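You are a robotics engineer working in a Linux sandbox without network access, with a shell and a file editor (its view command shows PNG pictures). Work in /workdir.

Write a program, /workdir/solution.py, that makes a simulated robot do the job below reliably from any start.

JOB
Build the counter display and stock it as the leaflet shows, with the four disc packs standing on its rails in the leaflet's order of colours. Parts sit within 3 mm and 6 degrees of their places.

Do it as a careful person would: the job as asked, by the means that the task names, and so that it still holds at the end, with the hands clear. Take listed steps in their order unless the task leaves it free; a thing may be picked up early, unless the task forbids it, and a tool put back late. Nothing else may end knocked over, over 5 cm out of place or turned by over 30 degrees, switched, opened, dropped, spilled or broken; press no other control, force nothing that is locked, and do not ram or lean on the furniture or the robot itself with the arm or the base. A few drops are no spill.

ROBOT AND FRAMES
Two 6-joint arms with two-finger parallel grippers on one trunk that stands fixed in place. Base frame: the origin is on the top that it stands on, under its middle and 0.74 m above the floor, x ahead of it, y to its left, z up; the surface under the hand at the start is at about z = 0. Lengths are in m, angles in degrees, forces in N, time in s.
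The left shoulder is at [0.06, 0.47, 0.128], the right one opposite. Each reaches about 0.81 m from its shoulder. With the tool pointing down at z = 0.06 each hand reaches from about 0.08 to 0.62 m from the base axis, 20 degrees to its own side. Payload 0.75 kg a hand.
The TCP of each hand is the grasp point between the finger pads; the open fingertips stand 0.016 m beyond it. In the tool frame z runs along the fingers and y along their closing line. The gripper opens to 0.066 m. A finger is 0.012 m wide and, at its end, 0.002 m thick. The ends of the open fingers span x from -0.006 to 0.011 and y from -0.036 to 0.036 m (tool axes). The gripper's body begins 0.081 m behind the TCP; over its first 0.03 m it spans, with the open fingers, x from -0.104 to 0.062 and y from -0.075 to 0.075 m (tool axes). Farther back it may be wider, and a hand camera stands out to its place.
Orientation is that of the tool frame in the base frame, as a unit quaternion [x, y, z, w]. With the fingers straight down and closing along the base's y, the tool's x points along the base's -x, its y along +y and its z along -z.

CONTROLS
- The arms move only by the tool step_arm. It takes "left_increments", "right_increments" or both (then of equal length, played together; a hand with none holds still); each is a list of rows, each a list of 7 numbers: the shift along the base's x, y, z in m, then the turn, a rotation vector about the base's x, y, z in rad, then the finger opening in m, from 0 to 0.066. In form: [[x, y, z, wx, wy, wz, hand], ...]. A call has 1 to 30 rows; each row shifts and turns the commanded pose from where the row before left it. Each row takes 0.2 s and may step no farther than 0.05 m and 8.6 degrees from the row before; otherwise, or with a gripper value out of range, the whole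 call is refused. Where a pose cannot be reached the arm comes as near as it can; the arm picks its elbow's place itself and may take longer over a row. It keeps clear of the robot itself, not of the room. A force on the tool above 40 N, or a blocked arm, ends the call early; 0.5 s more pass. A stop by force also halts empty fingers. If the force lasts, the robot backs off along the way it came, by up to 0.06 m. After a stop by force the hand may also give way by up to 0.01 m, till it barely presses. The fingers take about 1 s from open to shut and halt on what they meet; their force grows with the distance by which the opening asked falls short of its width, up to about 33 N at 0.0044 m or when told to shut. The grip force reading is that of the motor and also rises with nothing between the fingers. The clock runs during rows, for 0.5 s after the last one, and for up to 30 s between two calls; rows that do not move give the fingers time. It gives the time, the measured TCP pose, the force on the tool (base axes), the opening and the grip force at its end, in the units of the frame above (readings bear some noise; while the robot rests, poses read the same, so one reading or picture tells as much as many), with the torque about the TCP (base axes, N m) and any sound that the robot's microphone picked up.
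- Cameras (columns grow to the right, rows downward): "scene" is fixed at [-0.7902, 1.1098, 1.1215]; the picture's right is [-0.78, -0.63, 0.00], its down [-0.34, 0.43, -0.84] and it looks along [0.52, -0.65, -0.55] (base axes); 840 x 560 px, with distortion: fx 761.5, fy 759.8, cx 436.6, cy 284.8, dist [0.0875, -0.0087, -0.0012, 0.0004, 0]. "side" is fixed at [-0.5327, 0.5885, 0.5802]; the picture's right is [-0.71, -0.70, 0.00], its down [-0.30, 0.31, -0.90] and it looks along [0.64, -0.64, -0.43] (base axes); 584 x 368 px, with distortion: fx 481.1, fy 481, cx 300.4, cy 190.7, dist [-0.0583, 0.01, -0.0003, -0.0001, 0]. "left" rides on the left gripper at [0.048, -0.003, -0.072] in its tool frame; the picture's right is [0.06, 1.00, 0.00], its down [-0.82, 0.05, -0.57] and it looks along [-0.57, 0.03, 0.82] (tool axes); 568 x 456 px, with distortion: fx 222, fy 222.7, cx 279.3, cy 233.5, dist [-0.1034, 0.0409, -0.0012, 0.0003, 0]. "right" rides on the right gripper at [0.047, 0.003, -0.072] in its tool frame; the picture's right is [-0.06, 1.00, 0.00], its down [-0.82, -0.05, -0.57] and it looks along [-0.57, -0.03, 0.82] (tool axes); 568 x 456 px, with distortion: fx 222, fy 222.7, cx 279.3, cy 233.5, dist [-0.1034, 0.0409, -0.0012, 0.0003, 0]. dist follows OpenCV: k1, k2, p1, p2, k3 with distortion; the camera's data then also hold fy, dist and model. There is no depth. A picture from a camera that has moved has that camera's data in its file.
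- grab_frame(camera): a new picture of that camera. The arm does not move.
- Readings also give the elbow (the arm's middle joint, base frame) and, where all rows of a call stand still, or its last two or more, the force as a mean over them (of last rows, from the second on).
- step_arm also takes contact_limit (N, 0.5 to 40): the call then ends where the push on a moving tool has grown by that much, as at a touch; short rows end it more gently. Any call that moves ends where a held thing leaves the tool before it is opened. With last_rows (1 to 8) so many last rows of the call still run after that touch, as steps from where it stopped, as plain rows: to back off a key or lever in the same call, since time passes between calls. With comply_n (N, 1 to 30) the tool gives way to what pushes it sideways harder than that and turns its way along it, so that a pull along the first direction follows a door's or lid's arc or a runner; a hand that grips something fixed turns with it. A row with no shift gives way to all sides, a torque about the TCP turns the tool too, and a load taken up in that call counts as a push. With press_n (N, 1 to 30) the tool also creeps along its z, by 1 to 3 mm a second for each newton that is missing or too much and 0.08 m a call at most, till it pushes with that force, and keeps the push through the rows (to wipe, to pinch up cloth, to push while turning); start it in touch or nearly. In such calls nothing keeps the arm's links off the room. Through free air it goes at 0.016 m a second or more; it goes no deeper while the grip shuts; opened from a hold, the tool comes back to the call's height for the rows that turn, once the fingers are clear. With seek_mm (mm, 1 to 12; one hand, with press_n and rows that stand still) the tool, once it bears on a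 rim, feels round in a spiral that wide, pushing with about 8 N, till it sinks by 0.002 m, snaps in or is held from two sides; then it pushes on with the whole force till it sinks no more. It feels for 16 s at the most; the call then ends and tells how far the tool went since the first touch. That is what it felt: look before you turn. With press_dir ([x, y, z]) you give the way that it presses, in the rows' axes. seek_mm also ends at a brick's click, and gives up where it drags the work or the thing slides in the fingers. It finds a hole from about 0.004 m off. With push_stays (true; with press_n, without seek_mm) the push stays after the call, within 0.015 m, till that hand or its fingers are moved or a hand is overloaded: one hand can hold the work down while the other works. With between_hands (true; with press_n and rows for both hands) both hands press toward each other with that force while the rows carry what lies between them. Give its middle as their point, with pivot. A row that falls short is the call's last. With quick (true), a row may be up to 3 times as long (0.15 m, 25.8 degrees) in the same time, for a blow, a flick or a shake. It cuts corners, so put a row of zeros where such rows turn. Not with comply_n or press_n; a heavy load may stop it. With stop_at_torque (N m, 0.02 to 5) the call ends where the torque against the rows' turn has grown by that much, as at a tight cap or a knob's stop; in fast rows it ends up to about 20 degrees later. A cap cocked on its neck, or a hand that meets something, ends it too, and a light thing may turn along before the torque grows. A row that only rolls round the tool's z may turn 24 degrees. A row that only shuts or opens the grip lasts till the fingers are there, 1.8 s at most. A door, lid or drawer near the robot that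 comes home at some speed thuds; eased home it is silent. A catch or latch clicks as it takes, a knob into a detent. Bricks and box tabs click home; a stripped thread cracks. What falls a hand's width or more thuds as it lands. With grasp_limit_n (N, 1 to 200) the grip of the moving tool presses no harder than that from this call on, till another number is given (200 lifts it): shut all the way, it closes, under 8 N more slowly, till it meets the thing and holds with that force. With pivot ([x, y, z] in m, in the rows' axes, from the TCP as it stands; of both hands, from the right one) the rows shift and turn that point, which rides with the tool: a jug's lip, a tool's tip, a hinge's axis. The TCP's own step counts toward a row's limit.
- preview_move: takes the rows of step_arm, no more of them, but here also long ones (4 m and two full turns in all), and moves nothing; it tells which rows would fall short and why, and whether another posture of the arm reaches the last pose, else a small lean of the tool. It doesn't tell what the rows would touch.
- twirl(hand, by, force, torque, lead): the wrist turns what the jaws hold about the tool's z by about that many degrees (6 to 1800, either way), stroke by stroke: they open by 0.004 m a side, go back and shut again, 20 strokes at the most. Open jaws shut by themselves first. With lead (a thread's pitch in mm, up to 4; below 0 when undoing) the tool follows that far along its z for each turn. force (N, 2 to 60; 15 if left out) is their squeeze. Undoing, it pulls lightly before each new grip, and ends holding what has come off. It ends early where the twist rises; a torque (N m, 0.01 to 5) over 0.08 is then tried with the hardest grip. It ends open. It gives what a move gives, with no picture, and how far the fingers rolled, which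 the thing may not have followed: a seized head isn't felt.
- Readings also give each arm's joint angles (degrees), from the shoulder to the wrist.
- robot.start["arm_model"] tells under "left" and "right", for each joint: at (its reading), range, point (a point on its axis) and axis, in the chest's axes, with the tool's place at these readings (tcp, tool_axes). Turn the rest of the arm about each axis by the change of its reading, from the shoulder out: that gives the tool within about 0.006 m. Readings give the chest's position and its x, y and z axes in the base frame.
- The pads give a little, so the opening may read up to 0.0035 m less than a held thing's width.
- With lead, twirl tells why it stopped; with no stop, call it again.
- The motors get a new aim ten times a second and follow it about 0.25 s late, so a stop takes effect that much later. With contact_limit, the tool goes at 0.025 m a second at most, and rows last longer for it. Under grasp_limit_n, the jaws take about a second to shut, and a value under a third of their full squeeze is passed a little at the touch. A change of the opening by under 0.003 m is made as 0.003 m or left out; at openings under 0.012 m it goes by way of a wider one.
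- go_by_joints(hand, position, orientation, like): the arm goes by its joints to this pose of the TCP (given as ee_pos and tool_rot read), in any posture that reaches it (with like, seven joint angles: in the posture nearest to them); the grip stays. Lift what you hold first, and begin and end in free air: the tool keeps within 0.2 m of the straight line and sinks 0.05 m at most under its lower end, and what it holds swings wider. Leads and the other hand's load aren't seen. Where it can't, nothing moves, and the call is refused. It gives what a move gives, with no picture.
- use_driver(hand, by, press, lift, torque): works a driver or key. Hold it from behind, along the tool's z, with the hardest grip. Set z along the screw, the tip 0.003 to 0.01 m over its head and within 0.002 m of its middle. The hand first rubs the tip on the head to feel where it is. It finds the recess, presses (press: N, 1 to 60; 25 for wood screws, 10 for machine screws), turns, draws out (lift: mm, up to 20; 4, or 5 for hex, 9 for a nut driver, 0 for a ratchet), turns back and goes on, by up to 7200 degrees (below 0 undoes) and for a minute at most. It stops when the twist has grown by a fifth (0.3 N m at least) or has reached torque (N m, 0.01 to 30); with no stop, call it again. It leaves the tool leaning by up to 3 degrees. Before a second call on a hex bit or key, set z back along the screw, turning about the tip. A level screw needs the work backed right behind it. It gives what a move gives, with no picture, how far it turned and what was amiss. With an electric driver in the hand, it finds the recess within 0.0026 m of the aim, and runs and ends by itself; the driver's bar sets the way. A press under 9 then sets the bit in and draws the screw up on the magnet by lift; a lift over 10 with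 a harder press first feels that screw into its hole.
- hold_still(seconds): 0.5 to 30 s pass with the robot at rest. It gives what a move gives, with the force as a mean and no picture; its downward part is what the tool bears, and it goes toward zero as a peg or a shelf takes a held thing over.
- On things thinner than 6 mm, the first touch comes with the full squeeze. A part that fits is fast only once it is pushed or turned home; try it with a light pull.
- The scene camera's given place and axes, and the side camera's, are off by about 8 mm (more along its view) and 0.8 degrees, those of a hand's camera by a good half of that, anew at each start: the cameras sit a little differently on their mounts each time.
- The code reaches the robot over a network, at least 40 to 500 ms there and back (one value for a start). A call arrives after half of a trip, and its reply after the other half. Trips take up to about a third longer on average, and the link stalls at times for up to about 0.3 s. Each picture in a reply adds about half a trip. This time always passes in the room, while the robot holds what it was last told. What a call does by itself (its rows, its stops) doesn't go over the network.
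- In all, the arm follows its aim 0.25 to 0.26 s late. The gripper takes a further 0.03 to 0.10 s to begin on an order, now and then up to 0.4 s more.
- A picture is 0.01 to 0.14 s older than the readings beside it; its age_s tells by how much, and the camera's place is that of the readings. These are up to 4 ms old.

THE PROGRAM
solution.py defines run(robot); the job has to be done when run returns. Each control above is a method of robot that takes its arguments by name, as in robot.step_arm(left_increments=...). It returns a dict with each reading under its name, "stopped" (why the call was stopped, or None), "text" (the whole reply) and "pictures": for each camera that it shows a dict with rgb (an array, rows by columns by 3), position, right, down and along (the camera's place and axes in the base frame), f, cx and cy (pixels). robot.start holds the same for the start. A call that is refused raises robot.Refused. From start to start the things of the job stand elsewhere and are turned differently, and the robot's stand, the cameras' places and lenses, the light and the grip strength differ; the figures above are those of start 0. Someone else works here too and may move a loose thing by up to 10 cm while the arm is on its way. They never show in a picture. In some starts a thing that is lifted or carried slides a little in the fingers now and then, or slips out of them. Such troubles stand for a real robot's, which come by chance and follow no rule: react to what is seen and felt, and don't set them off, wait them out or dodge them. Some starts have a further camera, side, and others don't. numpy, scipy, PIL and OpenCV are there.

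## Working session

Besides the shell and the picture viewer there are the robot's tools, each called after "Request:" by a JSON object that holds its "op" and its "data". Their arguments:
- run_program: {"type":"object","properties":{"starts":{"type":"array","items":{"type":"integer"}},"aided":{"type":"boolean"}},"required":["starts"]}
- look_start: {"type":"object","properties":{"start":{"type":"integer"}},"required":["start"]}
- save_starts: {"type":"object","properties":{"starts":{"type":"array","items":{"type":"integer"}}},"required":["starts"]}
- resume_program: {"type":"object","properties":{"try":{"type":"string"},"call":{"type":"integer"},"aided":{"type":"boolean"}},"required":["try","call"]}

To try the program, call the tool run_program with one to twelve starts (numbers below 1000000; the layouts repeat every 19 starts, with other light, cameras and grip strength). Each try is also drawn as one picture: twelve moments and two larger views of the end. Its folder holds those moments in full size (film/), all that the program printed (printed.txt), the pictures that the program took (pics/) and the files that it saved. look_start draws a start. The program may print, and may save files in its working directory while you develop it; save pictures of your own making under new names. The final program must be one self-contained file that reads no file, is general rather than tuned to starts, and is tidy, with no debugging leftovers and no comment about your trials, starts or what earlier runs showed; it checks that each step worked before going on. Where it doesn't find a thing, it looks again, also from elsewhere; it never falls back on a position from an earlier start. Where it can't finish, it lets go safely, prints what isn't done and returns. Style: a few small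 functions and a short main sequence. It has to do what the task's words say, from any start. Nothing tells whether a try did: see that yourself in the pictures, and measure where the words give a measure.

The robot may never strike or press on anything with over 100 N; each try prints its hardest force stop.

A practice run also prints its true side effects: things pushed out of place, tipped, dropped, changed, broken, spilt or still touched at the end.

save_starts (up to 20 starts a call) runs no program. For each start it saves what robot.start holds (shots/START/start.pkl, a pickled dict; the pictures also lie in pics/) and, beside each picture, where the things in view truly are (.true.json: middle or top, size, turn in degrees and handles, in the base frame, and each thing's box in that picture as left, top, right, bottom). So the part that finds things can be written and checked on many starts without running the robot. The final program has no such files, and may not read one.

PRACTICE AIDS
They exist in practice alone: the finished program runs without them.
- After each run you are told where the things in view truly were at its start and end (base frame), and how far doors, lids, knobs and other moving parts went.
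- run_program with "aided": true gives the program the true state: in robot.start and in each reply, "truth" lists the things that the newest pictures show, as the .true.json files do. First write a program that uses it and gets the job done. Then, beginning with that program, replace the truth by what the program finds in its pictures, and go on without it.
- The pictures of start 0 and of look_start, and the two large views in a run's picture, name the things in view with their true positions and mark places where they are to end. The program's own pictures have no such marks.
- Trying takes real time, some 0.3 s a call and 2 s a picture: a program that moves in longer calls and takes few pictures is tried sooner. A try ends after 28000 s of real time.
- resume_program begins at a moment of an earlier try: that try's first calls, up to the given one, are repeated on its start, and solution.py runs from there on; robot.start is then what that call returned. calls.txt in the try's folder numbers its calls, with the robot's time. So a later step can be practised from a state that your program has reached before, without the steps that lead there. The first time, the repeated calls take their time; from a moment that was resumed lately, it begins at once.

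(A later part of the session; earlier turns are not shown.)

View /workdir/v/a.png

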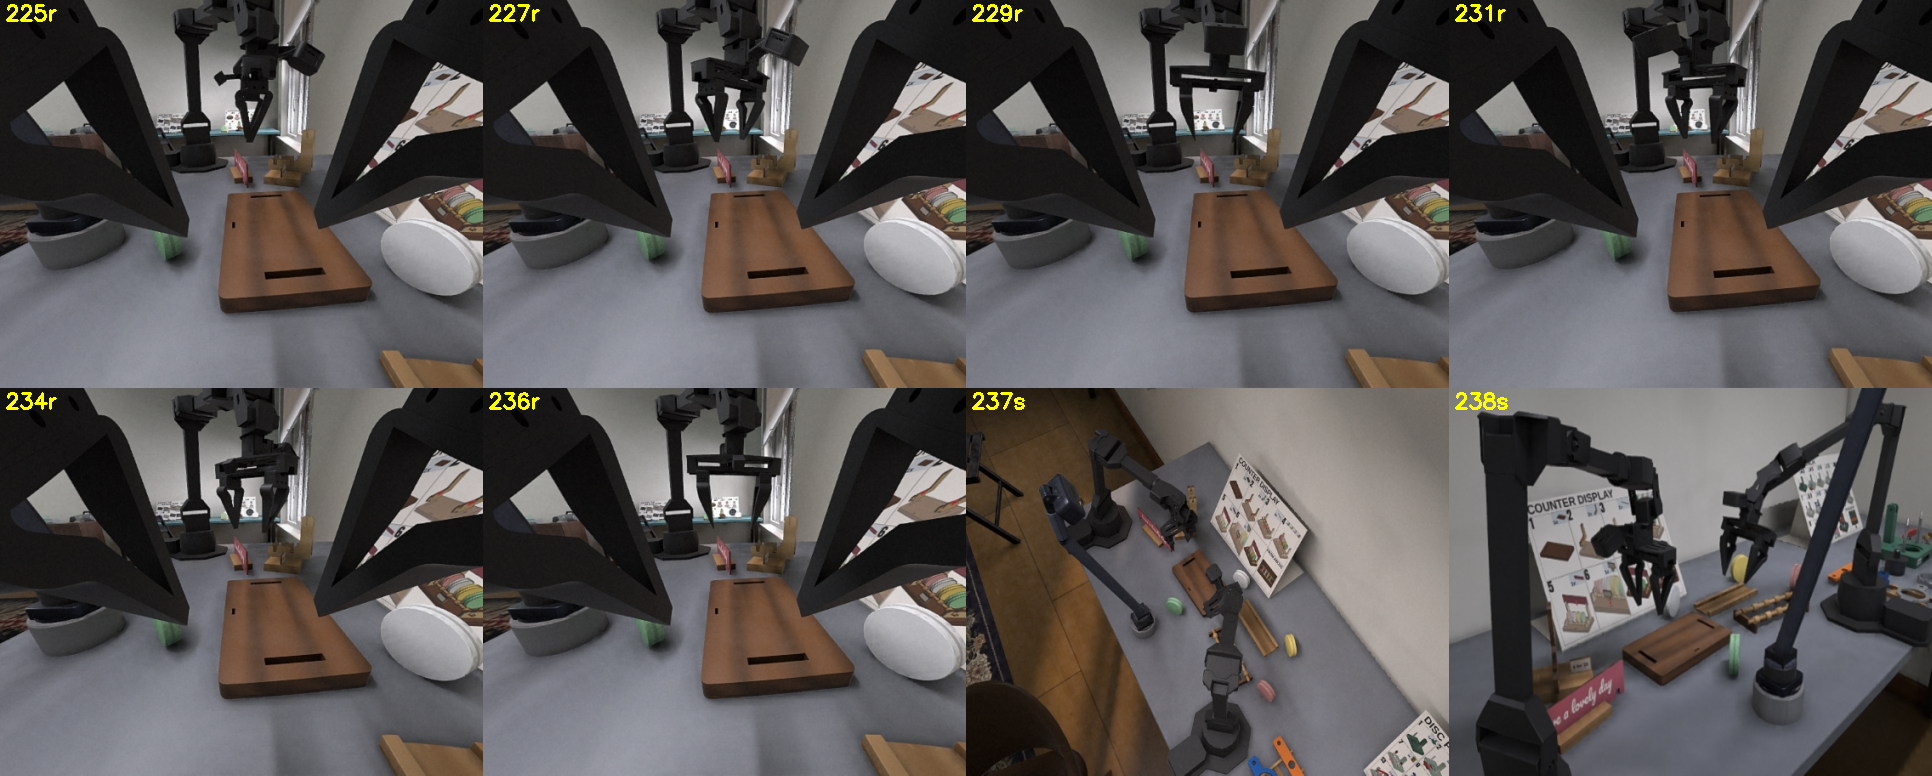

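```bash
cd /workdir; ls; ls dev runs; cat solution.py; cat dev/xlib.py
```

```text
dev
pics
runs
shots
solution.py
start0
v
dev:
__pycache__
geo.py
jl.py
mont.py
plot.py
rect.py
up.py
xlib.py

runs:
002_start6
003_start0
004_start10
006_start10
007_start3
008_start3
009_start26
009_start3
import sys; sys.path.insert(0,'/workdir/dev')
from xlib import *
def run(robot):
    b=Bot(robot); rng=np.random.default_rng(1)
    B=[t for t in robot.start['truth'] if t['name']=='display base'][0]; c=np.array(B['centre'])
    def jmove(h,T):
        q0=ik(h,b.cmd[h]); q1=ik(h,T); n=int(np.abs(q1-q0).max()/4)+1; rows=[]
        for i in range(1,n+1):
            N=fk(h,q0+(q1-q0)*i/n) if i<n else T; C=b.cmd[h]
            rows.append([*map(float,N[:3,3]-C[:3,3]),*map(float,Rot.from_matrix(N[:3,:3]@C[:3,:3].T).as_rotvec()),b.open[h]]); b.cmd[h]=N
        rows+=[[0]*6+[b.open[h]]]*4
        for i in range(0,len(rows),30):
            r=b.call('step_arm',**{h+'_increments':rows[i:i+30]})
            if 'out of reach' in r['text']: print('short',b.n); b.cmd[h]=b.read(h)
    for h,o,sg in (('left','right',1),('right','left',-1)):
        b.move(o,tool([0.25,-0.3*sg,0.25],0))
        k=0; yaws=np.linspace(-170,60,22)*sg
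        while k<22:
            T=tool([0,0,0],yaws[k],rng.uniform(-30,15),rng.uniform(-20,20))
            d=T[:3,:3]@np.array([-0.35,0,0.94]); T[:3,3]=c+rng.uniform(-0.03,0.03,3)*[1,1,0]-d*rng.uniform(0.17,0.26)-T[:3,:3]@np.array([0.048,0,-0.072])
            q=ik(h,T)
            if q is None or q[2]<30 or q[4]>118 or q[4]<25 or abs(q[5])>165 or T[2,3]<0.12 or T[0,3]>0.38 or (T@[0,0,-0.2,1])[0]<0.13: continue
            jmove(h,T); b.pic(h); k+=1
        T=tool(c+[0.0,0.03*sg,0.13],0,-10); jmove(h,T); q=ik(h,T)
        for j in range(6):
            for s in (1,1,-1,-1):
                q[j]+=s*(1.5 if j<3 else 2.5); jmove(h,fk(h,q)); b.pic(h)
        jmove(h,tool([0.2,0.25*sg,0.16],0,0))
        for op in (0.066,0.05,0.035,0.02,0.01,0.0,0.066):
            b.move(h,b.cmd[h],op,tail=3); b.pic(h)
    jmove('left',tool([0.25,0.12,0.17],0,0))
    jmove('right',tool([0.25,-0.14,0.13],90,35))
    for yw in (0,-45,-90,-135,45,90):
        jmove('left',tool([0.25,0.12,0.14],yw,0)); b.pic('right')
    b.pic('scene'); b.pic('side')
import json, math, time
import numpy as np, cv2
from scipy.spatial.transform import Rotation as Rot

def pose(R, p):
    T = np.eye(4); T[:3,:3] = R; T[:3,3] = p; return T
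def rz(a): return Rot.from_euler('z', a, degrees=True).as_matrix()
def ry(a): return Rot.from_euler('y', a, degrees=True).as_matrix()
def rx(a): return Rot.from_euler('x', a, degrees=True).as_matrix()
DOWN = np.diag([-1., 1., -1.])
def tool(p, yaw=0, pitch=0, roll=0):
    # pitch>0: fingers tip toward the way the camera looks
    return pose(rz(yaw) @ ry(-pitch) @ rx(roll) @ DOWN, p)
def ik(hand, T):
    sg = 1 if hand == 'left' else -1
    W = T[:3,3] - 0.2*T[:3,2] - np.array([0.06, 0.47*sg, 0.128])
    az = math.atan2(W[1], W[0]); r = math.hypot(W[0], W[1]); d = math.hypot(r, W[2])
    a, b = 0.30594, 0.3
    c = (d*d - a*a - b*b)/(2*a*b)
    if abs(c) > 1: return None
    e = math.acos(c)
    up = math.atan2(r, W[2]) - math.atan2(b*math.sin(e), a + b*math.cos(e))
    F = rz(math.degrees(az)) @ ry(math.degrees(up+e))
    M = F.T @ T[:3,:3]
    q6 = math.acos(np.clip(M[2,2], -1, 1)); q5 = math.atan2(M[1,2], M[0,2]); q7 = math.atan2(M[2,1], -M[2,0])
    return np.degrees([-sg*az, up - 0.19740, e + 0.19740, -sg*q5, q6, -sg*q7])
class Bot:
    def __init__(s, robot):
        s.r = robot; s.n = 0; s.log = open('log.jsonl', 'w'); s.last = robot.start
        s.cmd = {h: s.read(h) for h in ('left','right')}; s.open = {'left':0.066,'right':0.066}
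    def read(s, h):
        return pose(Rot.from_quat(s.last[h+'_tool_rot']).as_matrix(), s.last[h+'_ee_pos'])
    def call(s, name, **k):
        r = getattr(s.r, name)(**k); s.n += 1
        if 'left_ee_pos' in r: s.last = r
        d = {a: b for a, b in s.last.items() if a not in ('pictures','arm_model')}
        d.update(n=s.n, call=name, args=k, text=r['text'], cmd={h: s.cmd[h].tolist() for h in s.cmd})
        if 'truth' in r: d['truth'] = r['truth']
        s.log.write(json.dumps(d, default=lambda o: o.tolist())+'\n'); s.log.flush()
        return r
    def move(s, h, T, opening=None, v=0.03, w=8, tail=0, **k):
        if opening is not None: s.open[h] = opening
        C = s.cmd[h]; dp = T[:3,3]-C[:3,3]; dr = Rot.from_matrix(T[:3,:3] @ C[:3,:3].T).as_rotvec()
        n = max(1, math.ceil(np.linalg.norm(dp)/v), math.ceil(np.degrees(np.linalg.norm(dr))/w))
        rows = [[*(dp/n), *(dr/n), s.open[h]]]*n + [[0,0,0,0,0,0,s.open[h]]]*tail
        s.cmd[h] = T.copy()
        for i in range(0, len(rows), 30):
            r = s.call('step_arm', **{h+'_increments': [list(map(float,x)) for x in rows[i:i+30]]}, **k)
            ex = [l for l in r['text'].split('\n') if ':' not in l or l.split(':')[0] not in s.r.start]
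            ex = [l for l in ex if 'joints allow' not in l and 'mean force' not in l]
            if r['stopped'] or ex: print('  !', s.n, r['stopped'], ex)
            if r['stopped']: break
        return r
    def err(s, h):
        A, C = s.read(h), s.cmd[h]
        return np.round((A[:3,3]-C[:3,3])*1000,1), np.round(np.degrees(Rot.from_matrix(A[:3,:3]@C[:3,:3].T).as_rotvec()),2)
    def pic(s, c):
        p = s.call('grab_frame', camera=c)['pictures'][c]
        import pickle, os
        os.makedirs('my', exist_ok=True)
        pickle.dump(dict(p, camera=c, last={a: b for a, b in s.last.items() if a not in ('pictures',)}), open(f'my/{s.n:03d}.pkl', 'wb'))
        return p
    def go(s, h, T, n=3, **k):
        s.move(h, T, tail=2, **k)
        for i in range(n):
            C = s.cmd[h].copy(); A = s.read(h)
            C[:3,3] += 0.8*(T[:3,3]-A[:3,3]); C[:3,:3] = Rot.from_rotvec(0.8*Rot.from_matrix(T[:3,:3]@A[:3,:3].T).as_rotvec()).as_matrix()@C[:3,:3]
            s.move(h, C, tail=2)
        print('go', h, ((s.read(h)-T)[:3,3]*1000).round(1))
def look(target, dist, yaw, pitch=0):
    T = tool([0,0,0], yaw, pitch)
    c = np.array([0.048,0,-0.072]); d = np.array([-0.57,0,0.82])
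    T[:3,3] = np.array(target) - T[:3,:3] @ (c + d*dist)
    return T
def fk(hand, q, frames=False):
    sg = 1 if hand == 'left' else -1
    A = rz(-sg*q[0]); S = np.array([0.06, 0.47*sg, 0.128])
    U = A @ ry(q[1] + 11.31); E = S + 0.30594*U[:,2]
    F = A @ ry(q[1] + q[2]); W = E + 0.3*F[:,2]
    G = F @ rz(-sg*q[3]); H = G @ ry(q[4]); R = H @ rz(-sg*q[5])
    T = pose(R, W + 0.2*R[:,2])
    if frames:
        ax = np.array([-sg*A[:,2], A[:,1], A[:,1], -sg*F[:,2], G[:,1], -sg*R[:,2]]); pt = np.array([S,S,E,W,W,W])
        return T, np.r_[np.cross(ax, T[:3,3]-pt).T, ax.T], E
    return T
```

```bash
cd /workdir; cat dev/rect.py dev/geo.py dev/plot.py dev/jl.py dev/mont.py
```

```text
import sys; sys.path.insert(0,'/workdir/dev')
from xlib import *
import pickle
from scipy.optimize import least_squares
np.set_printoptions(suppress=True,linewidth=200)
def load(run,n): return pickle.load(open(f'/workdir/runs/{run}/my/{n:03d}.pkl','rb'))
def camT(p): return pose(np.c_[p['right'],p['down'],p['along']],p['position'])
def proj(p,Pc):
    x=Pc[...,0]/Pc[...,2]; y=Pc[...,1]/Pc[...,2]; k1,k2,p1,p2,_=p['dist']; r=x*x+y*y; g=1+k1*r+k2*r*r
    return np.stack([p['f']*(x*g+2*p1*x*y+p2*(r+2*x*x))+p['cx'],p['fy']*(y*g+p1*(r+2*y*y)+2*p2*x*y)+p['cy']],-1)
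def rectify(p,CP,xr,yr,s=6,grid=10,gain=1.0):
    # CP: plane->camera, mm ranges
    xs=np.arange(xr[0],xr[1],1/s); ys=np.arange(yr[1],yr[0],-1/s)
    X,Y=np.meshgrid(xs,ys); P=np.stack([X,Y,0*X],-1)/1000@CP[:3,:3].T+CP[:3,3]
    uv=proj(p,P).astype(np.float32)
    im=cv2.remap(p['rgb'][...,::-1].copy(),uv[...,0],uv[...,1],cv2.INTER_CUBIC)
    im=np.clip(im*gain,0,255).astype(np.uint8)
    if grid:
        for x in range(int(np.ceil(xr[0]/grid))*grid,int(xr[1]),grid):
            cv2.putText(im,str(x),(int((x-xr[0])*s)-8,10),0,0.35,(0,255,255))
            for y in range(int(np.ceil(yr[0]/grid))*grid,int(yr[1]),grid):
                cv2.circle(im,(int((x-xr[0])*s),int((yr[1]-y)*s)),1,(0,255,0),-1)
        for y in range(int(np.ceil(yr[0]/grid))*grid,int(yr[1]),grid): cv2.putText(im,str(y),(0,int((yr[1]-y)*s)+3),0,0.35,(0,255,255))
    return im
def pnp(p,P,uv,T0):
    f=lambda v: (proj(p,np.array(P)/1000@(Rot.from_rotvec(v[:3]).as_matrix()@T0[:3,:3]).T+T0[:3,3]+v[3:])-uv).ravel()
    r=least_squares(f,np.zeros(6)); v=r.x; print('pnp',np.abs(r.fun).max().round(2),np.degrees(v[:3]).round(1),(v[3:]*1000).round(1))
    return pose(Rot.from_rotvec(v[:3]).as_matrix()@T0[:3,:3],T0[:3,3]+v[3:])
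from rect import *
from scipy.ndimage import map_coordinates
def measure(p,uv,nn,R):
    img=p.setdefault('fl',p['rgb'].astype(np.float32))
    t=np.arange(-R-1,R+1.01,0.5); tt=nn[:,::-1]*[1,-1]
    pr=0
    for o in (-1,0,1):
        q=(uv[:,None]+t[None,:,None]*nn[:,None]+o*tt[:,None]).astype(np.float32)
        pr=pr+cv2.remap(img,q[...,0],q[...,1],cv2.INTER_CUBIC)/3
    g=np.linalg.norm(pr[:,3:]-pr[:,:-3],axis=2); tc=(t[3:]+t[:-3])/2
    k=np.clip(np.argmax(g*np.exp(-0.5*(tc/R)**2),1),1,len(tc)-2); i=np.arange(len(k))
    a,b,c=g[i,k-1],g[i,k],g[i,k+1]; ok=(b>=a)&(b>=c)&(b>6)
    d=tc[k]+0.25*(a-c)/np.minimum(a-2*b+c,-1e-6)
    return d,ok
def segs(poly,z=0,closed=True):
    P=np.c_[np.array(poly,float),np.full(len(poly),z)]; Q=np.roll(P,-1,0)
    S=np.stack([P,Q],1); return S if closed else S[:-1]
def geofit(pics,T0,fun,par,free,Rs=(10,6,4,2.5,2,1.5,1.5),step=1.0,hide=None,margin=0.7):
    T=[t.copy() for t in T0]; par=dict(par)
    for it,R in enumerate(Rs):
        S=fun(par); L=np.linalg.norm(S[:,1]-S[:,0],axis=1)
        idx=[];fr=[]
        for i,l in enumerate(L):
            n=max(1,int((l-2*margin)/step)); m=min(margin/l,0.5); idx+=[i]*n; fr+=list(m+(1-2*m)*(np.arange(n)+0.5)/n)
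        idx=np.array(idx); fr=np.array(fr)[:,None]
        pts=lambda S:(S[idx,0]*(1-fr)+S[idx,1]*fr)/1000
        D=(S[idx,1]-S[idx,0])/L[idx,None]; obs=[]
        for p,t in zip(pics,T):
            Pc=pts(S)@t[:3,:3].T+t[:3,3]; uv=proj(p,Pc); tv=proj(p,Pc+1e-4*D@t[:3,:3].T)-uv; tv/=np.linalg.norm(tv,axis=1)[:,None]; nn=tv[:,::-1]*[1,-1]
            d,ok=measure(p,uv,nn,R); ok&=(uv>3).all(1)&(uv<[564,452]).all(1)
            if 'hid' in p: ok&=p['hid'][np.clip(uv[:,1],0,455).astype(int),np.clip(uv[:,0],0,567).astype(int)]==0
            obs.append((ok,(uv+d[:,None]*nn)[ok],nn[ok]))
        fre=free if it>=3 else []
        def unpack(v):
            q=dict(par); q.update({k:par[k]+x for k,x in zip(fre,v[6*len(T):])})
            return q,[pose(t[:3,:3]@Rot.from_rotvec(v[6*i:6*i+3]/100).as_matrix(),t[:3,3]+v[6*i+3:6*i+6]/1000) for i,t in enumerate(T)]
        def res(v):
            q,Ts=unpack(v); P=pts(fun(q))
            return np.concatenate([((proj(p,P[ok]@t[:3,:3].T+t[:3,3])-m)*nn).sum(1) for p,t,(ok,m,nn) in zip(pics,Ts,obs)]+[v*0.02])
        r=least_squares(res,np.zeros(6*len(T)+len(fre)),loss='cauchy',f_scale=max(0.25,R/6)); par,T=unpack(r.x)
    print('med res',np.median(abs(r.fun)).round(3),{k:round(float(par[k]),2) for k in free})
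    return par,T
def finger_mask(p,thr=45):
    g=cv2.blur(p['rgb'].max(2),(3,3))<thr
    g=cv2.morphologyEx(g.astype(np.uint8),cv2.MORPH_OPEN,np.ones((7,7),np.uint8))
    n,l=cv2.connectedComponents(g); keep=set(l[-1])|set(l[200:,0])|set(l[200:,-1]); keep.discard(0)
    p['hid']=cv2.dilate(np.isin(l,list(keep)).astype(np.uint8),np.ones((9,9),np.uint8)); return p
def overlay(p,T,S,xr,yr,s=6,gain=1.2):
    im=rectify(p,T,xr,yr,s,gain=gain)
    for a,b in S:
        f=lambda q:(int((q[0]-xr[0])*s*16),int((yr[1]-q[1])*s*16))
        cv2.line(im,f(a),f(b),(0,0,255),1,cv2.LINE_AA,4)
    return im
import numpy as np, cv2
COL=[(200,0,0),(0,0,220),(0,150,0),(0,150,220),(180,0,180),(150,150,0),(0,0,0)]
def panel(series,title='',w=600,h=200,dots=False):
    im=np.full((h,w,3),255,np.uint8)
    xs=np.concatenate([np.asarray(s[0],float) for s in series]); ys=np.concatenate([np.asarray(s[1],float) for s in series])
    x0,x1,y0,y1=np.nanmin(xs),np.nanmax(xs)+1e-9,np.nanmin(ys),np.nanmax(ys)+1e-9
    f=lambda x,y:(int(40+(x-x0)/(x1-x0)*(w-45)),int(h-15-(y-y0)/(y1-y0)*(h-30)))
    for y in np.linspace(y0,y1,5):
        cv2.line(im,f(x0,y),f(x1,y),(230,230,230)); cv2.putText(im,f'{y:.2f}',(0,f(x0,y)[1]+3),0,0.33,(0,0,0))
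    for x in np.linspace(x0,x1,5): cv2.putText(im,f'{x:.1f}',(f(x,y0)[0]-22,h-2),0,0.33,(0,0,0))
    for s,c in zip(series,COL*5):
        P=[f(x,y) for x,y in zip(*s) if np.isfinite(y)]
        if dots:
            for p in P: cv2.circle(im,p,2,c,-1)
        else: cv2.polylines(im,[np.array(P)],False,c,1,cv2.LINE_AA)
    cv2.putText(im,title,(50,11),0,0.4,(0,0,0)); return im
def grid(ims,cols,out):
    ims=list(ims)
    while len(ims)%cols: ims.append(ims[0]*0)
    cv2.imwrite(out,np.vstack([np.hstack(ims[i:i+cols]) for i in range(0,len(ims),cols)]))
from rect import *
from plot import *
def qread(h,d):
    T=pose(Rot.from_quat(d[h+'_tool_rot']).as_matrix(),d[h+'_ee_pos']); qa=np.delete(d[h+'_joint angles'],2)
    def f(q):
        A,J,E=fk(h,q,True)
        return np.r_[(q-qa)/0.03,(A[:3,3]-T[:3,3])/5e-5,(E-d[h+'_elbow'])/5e-5,Rot.from_matrix(A[:3,:3]@T[:3,:3].T).as_rotvec()/6e-4]
    r=least_squares(f,qa); return r.x,r.fun,qa
def jlog(run,h):
    o=[]
    for l in open(f'/workdir/runs/{run}/log.jsonl'):
        d=json.loads(l)
        if d['call'] not in('step_arm','hold_still'): continue
        qc=ik(h,np.array(d['cmd'][h])); q,fun,qa=qread(h,d); J=fk(h,q,True)[1]
        tau=J.T@np.r_[d.get(h+'_mean force',d[h+'_force']),d[h+'_moment']]
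        o.append((qc,q,qa,tau,fun))
    return [np.array(x) for x in zip(*o)]
import sys,cv2,glob,numpy as np,pickle
run=sys.argv[1]; out=sys.argv[2]; cols=int(sys.argv[3]); s=float(sys.argv[4])
ims=[]
ns=sys.argv[5:] or [f[-7:-4] for f in sorted(glob.glob(f'{run}/my/*.pkl'))]
for n in ns:
    p=pickle.load(open(f'{run}/my/{int(n):03d}.pkl','rb'))
    im=p['rgb'][...,::-1].copy()
    if p['camera'] in('left','right'): im=cv2.rotate(im,cv2.ROTATE_180)
    else: im=cv2.resize(im,(568,456))
    im=cv2.resize(im,None,fx=s,fy=s,interpolation=cv2.INTER_CUBIC if s>1 else cv2.INTER_AREA)
    cv2.putText(im,n+p['camera'][0],(5,20),0,0.7,(0,255,255),2); ims.append(im)
while len(ims)%cols: ims.append(ims[0]*0)
cv2.imwrite(out,np.vstack([np.hstack(ims[i:i+cols]) for i in range(0,len(ims),cols)]))
```

View /workdir/start0/pics/000_scene.png

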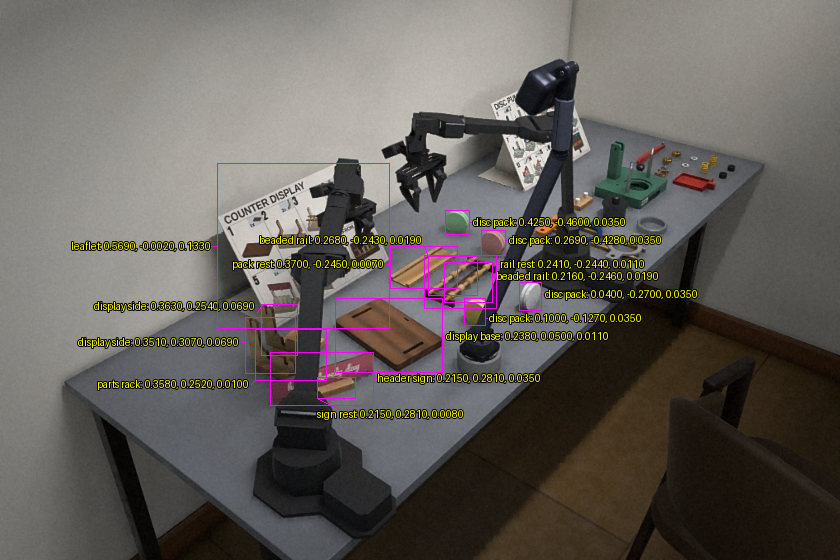

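```bash
cd /workdir; ls runs/009_start3 runs/009_start3/my | head -150 | tr '\n' ' '; python3 dev/mont.py runs/009_start3 v/m.png 4 0.7 $(ls runs/009_start3/my | head -12 | sed 's/.pkl//'); cat shots/3/pics/000_scene.true.json | head -c 2500
```

```text
runs/009_start3: calls.txt film film.png log.jsonl my pics printed.txt solution.py  runs/009_start3/my: 004.pkl 006.pkl 008.pkl 010.pkl 012.pkl 014.pkl 016.pkl 018.pkl 020.pkl 022.pkl 024.pkl 026.pkl 028.pkl 030.pkl 032.pkl 034.pkl 036.pkl 038.pkl 040.pkl 042.pkl 044.pkl 046.pkl 049.pkl 051.pkl 053.pkl 055.pkl 057.pkl 059.pkl 061.pkl 063.pkl 065.pkl 067.pkl 069.pkl 071.pkl 073.pkl 075.pkl 077.pkl 079.pkl 081.pkl 083.pkl 085.pkl 087.pkl 089.pkl 091.pkl 093.pkl 095.pkl 098.pkl 100.pkl 102.pkl 104.pkl 106.pkl 108.pkl 110.pkl 114.pkl 116.pkl 118.pkl 120.pkl 122.pkl 124.pkl 126.pkl 128.pkl 130.pkl 132.pkl 134.pkl 136.pkl 138.pkl 140.pkl 142.pkl 144.pkl 146.pkl 148.pkl 150.pkl 152.pkl 154.pkl 156.pkl 159.pkl 161.pkl 163.pkl 165.pkl 167.pkl 169.pkl 171.pkl 173.pkl 175.pkl 177.pkl 179.pkl 181.pkl 183.pkl 185.pkl 187.pkl 189.pkl 191.pkl 193.pkl 195.pkl 197.pkl 199.pkl 201.pkl 203.pkl 205.pkl 208.pkl 210.pkl 212.pkl 214.pkl 216.pkl 218.pkl 220.pkl 225.pkl 227.pkl 229.pkl 231.pkl 234.pkl 236.pkl 237.pkl 238.pkl {"time_s": 0.0, "things": [{"name": "display base", "centre": [0.279, 0.02, 0.011], "size": [0.24, 0.145, 0.022], "yaw": -87.0, "tilt": 0, "foot_top_z": [0.0, 0.022], "box": [358, 233, 442, 332]}, {"name": "display side", "centre": [0.377, 0.349, 0.069], "size": [0.009, 0.12, 0.127], "yaw": -112.0, "tilt": 0, "foot_top_z": [0.005, 0.132], "box": [352, 140, 398, 179]}, {"name": "display side", "centre": [0.357, 0.299, 0.069], "size": [0.009, 0.12, 0.127], "yaw": -112.0, "tilt": 0, "foot_top_z": [0.005, 0.132], "box": [355, 156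, 402, 195]}, {"name": "price tag", "centre": [0.332, 0.252, 0.025], "size": [0.044, 0.004, 0.041], "yaw": -112.0, "tilt": 0, "foot_top_z": [0.005, 0.046], "box": [378, 193, 382, 212]}, {"name": "header sign", "centre": [0.218, 0.317, 0.035], "size": [0.23, 0.004, 0.06], "yaw": -79.0, "tilt": 0, "foot_top_z": [0.005, 0.065], "box": [297, 171, 358, 237]}, {"name": "beaded rail", "centre": [0.202, -0.274, 0.019], "size": [0.22, 0.018, 0.018], "yaw": -99.0, "tilt": 11, "foot_top_z": [0.008, 0.029], "box": [458, 401, 472, 434]}, {"name": "beaded rail", "centre": [0.253, -0.282, 0.019], "size": [0.22, 0.018, 0.018], "yaw": -99.0, "tilt": 11, "foot_top_z": [0.008, 0.029], "box": [463, 369, 494, 425]}, {"name": "disc pack", "centre": [0.265, -0.454, 0.035], "size": [0.02, 0.07, 0.07], "yaw": 14.0, "tilt": 0, "foot_top_z": [0.0, 0.07], "box": [506, 422, 538, 454]}, {"name": "disc pack", "centre": [0.419, -0.071, 0.035], "size": [0.02, 0.07, 0.07], "yaw": -156.0, "tilt": 0, "foot_top_z": [0.0, 0.07], "box": [465, 263, 494, 290]}, {"name": "disc pack", "centre": [0.435, -0.38, 0.035], "size": [0.02, 0.07, 0.07], "yaw": -19.0, "tilt": 0, "foot_top_z": [0.0, 0.07], "box": [555, 355, 575, 388]}, {"name": "disc pack", "centre": [0.132, -0.017, 0.035], "size": [0.02, 0.07, 0.07], "yaw": -140.0, "tilt": 0, "foot_top_z": [0.0, 0.07], "box": [347, 303, 378, 327]}, {"name": "pack rest", "centre": [0.37, -0.245, 0.007], "size": [0.21, 0.068, 0.013], "yaw": -90.0, "tilt": 0, "foot_top_z": [0.0, 0.013], "box": [476, 305, 544, 390]}, {"name": "leaflet", "centre": [0.566, 0.034, 0.133], "size": [0.42, 0.193, 0.265], "yaw": -87.0, "tilt": 0, "foot_top_z": [0.0, 0.265], "box": [425, 93, 595, 304]}, {"name": "rail rest", "centre": [0.227, -0.278, 0.011], "size": [0.208, 0.09, 0.022], "yaw": -99.0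, "tilt": 0, "foot_top_z": [0.0, 0.022], "box": [459, 381, 499, 437]}, {"name": "parts rack", "centre": [0.352, 0.3, 0.01], "size": [0.15, 0.09, 0.02], "yaw": -112.0, "t
```

View /workdir/v/m.png

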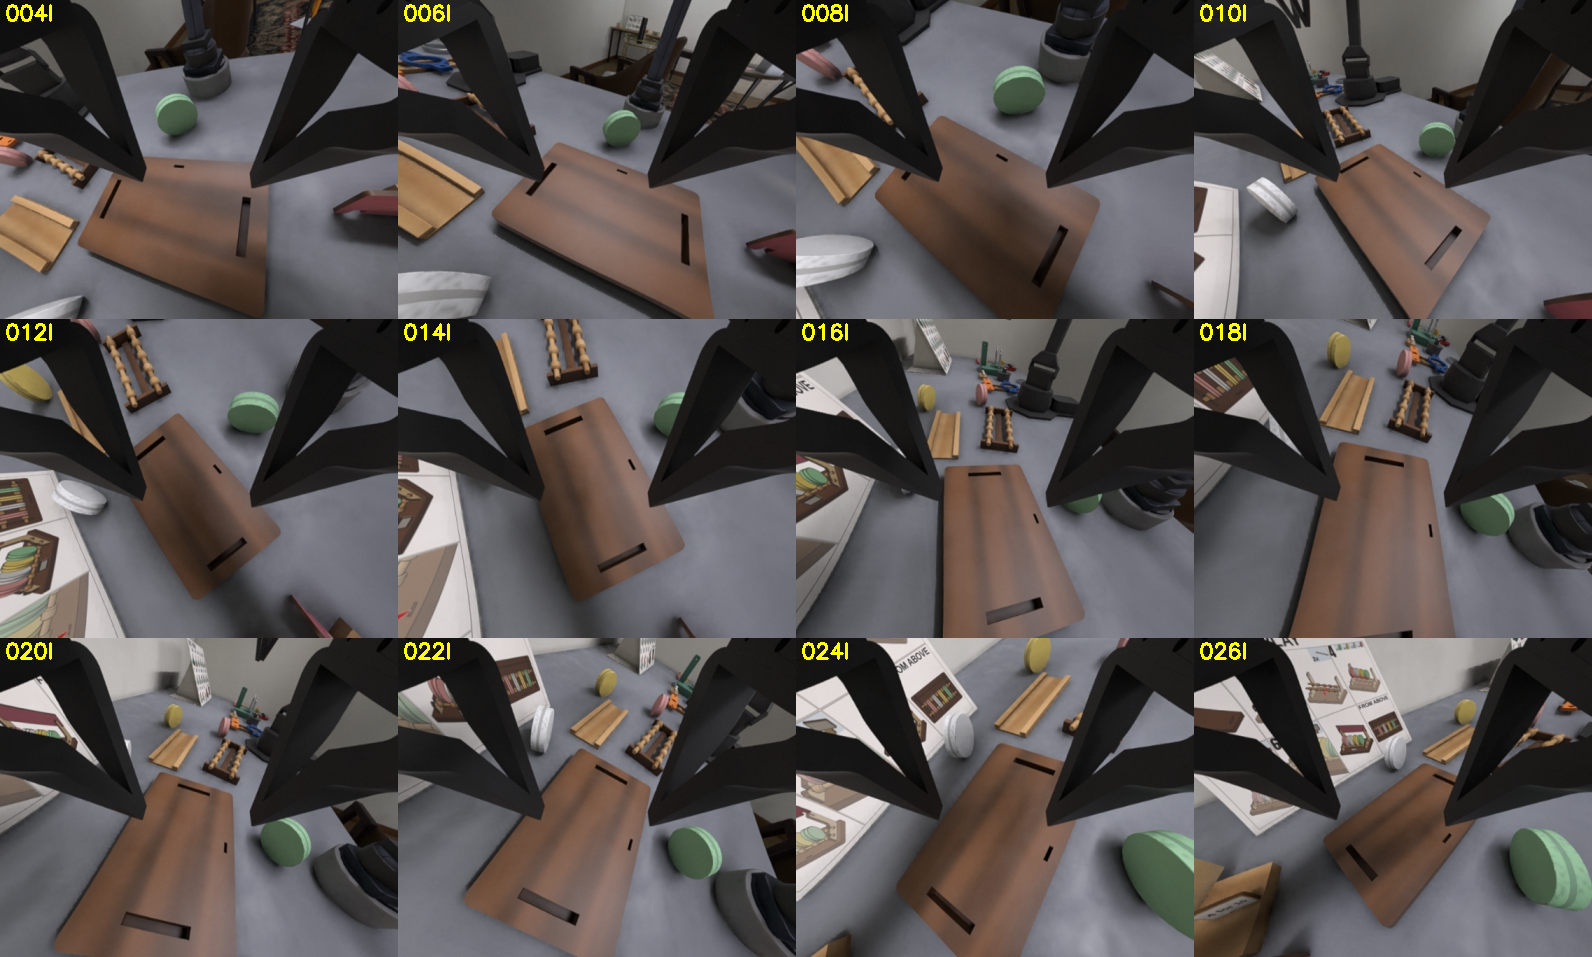

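```bash
cd /workdir; ls v; python3 dev/mont.py runs/007_start3 v/m.png 3 1.0 3 7 11 15 19 21 62 69 89
```

```text
a.png
b.png
c.png
m.png
```

View /workdir/v/m.png

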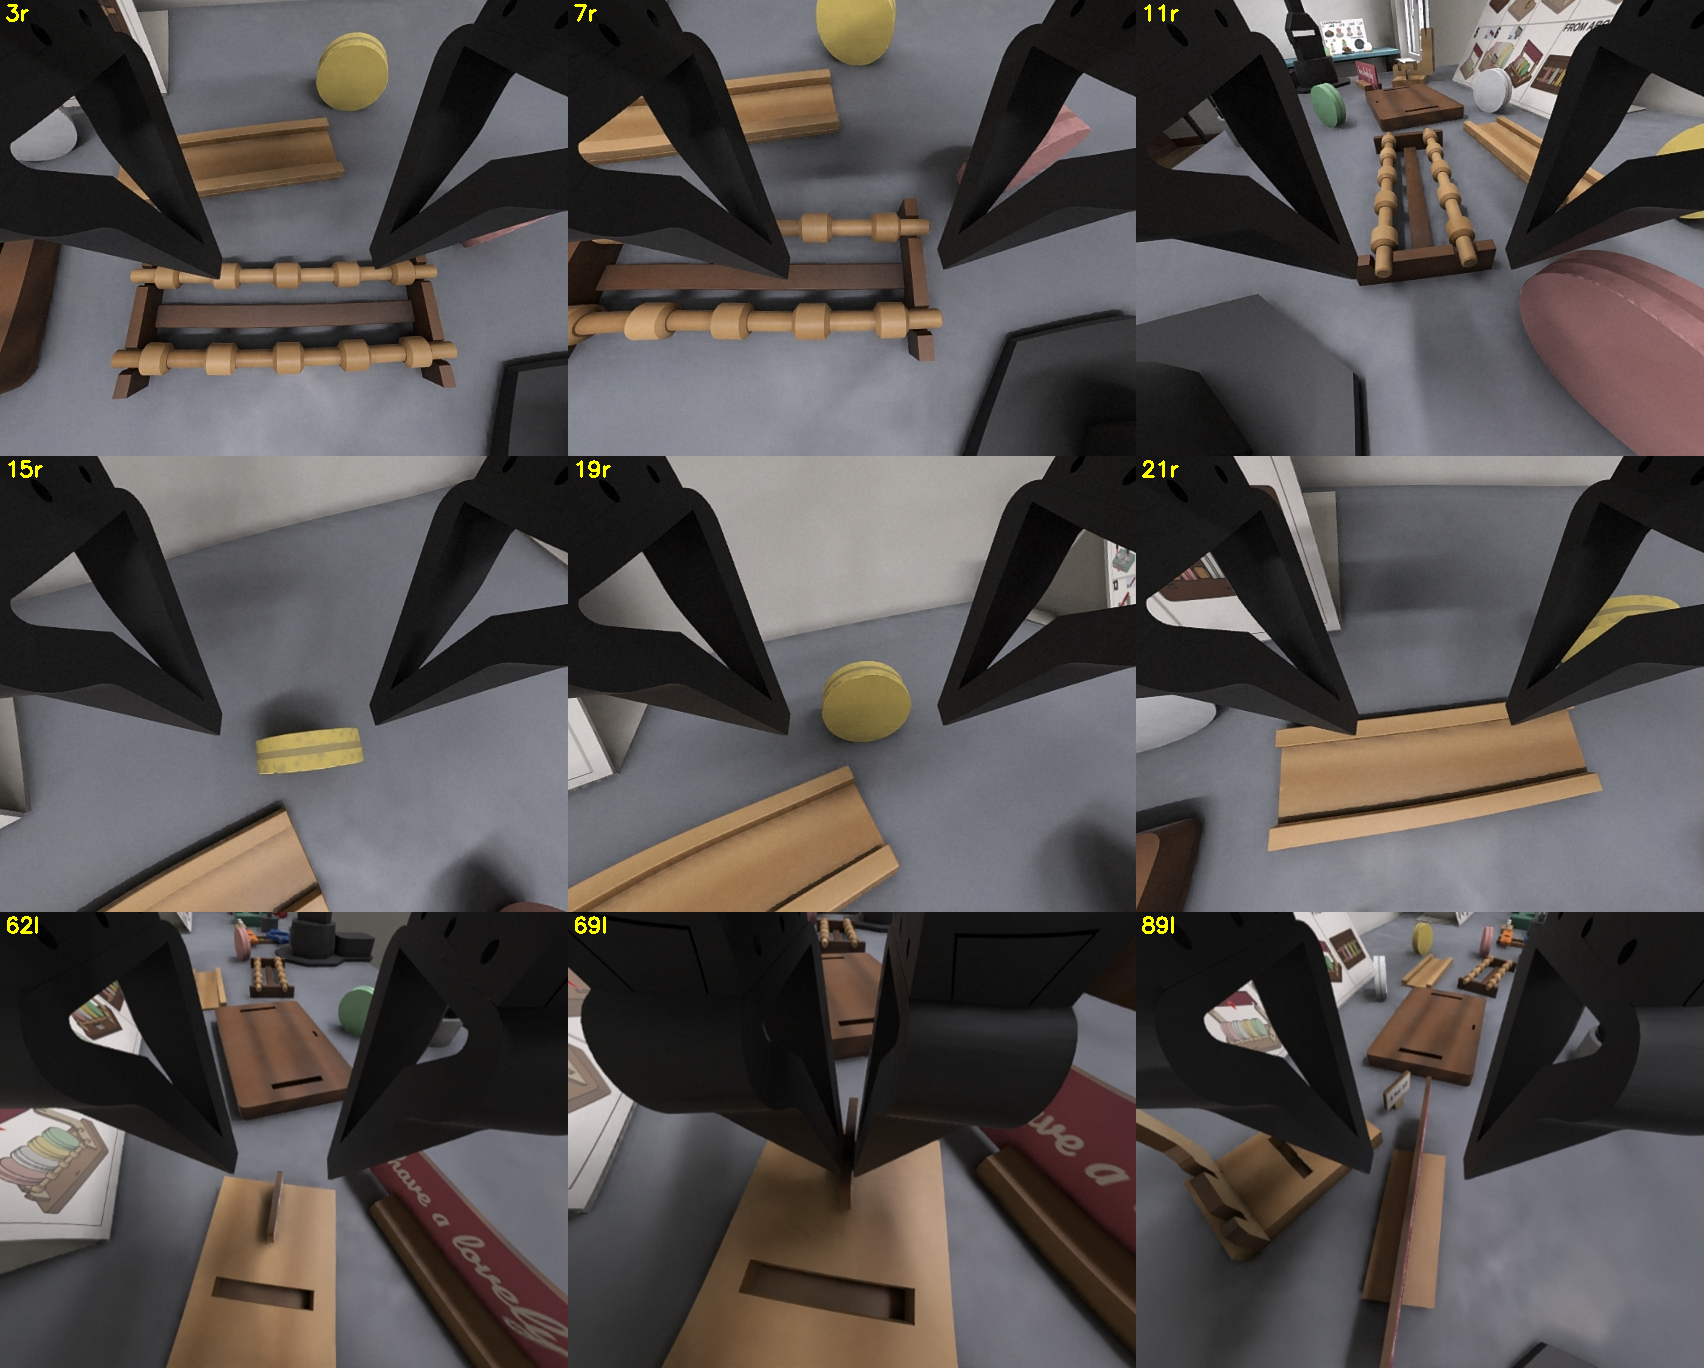

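```bash
cd /workdir; python3 dev/mont.py runs/009_start3 v/m.png 3 1.0 98 100 102 104 106 108 208 212 218
```

```text
(no output)
```

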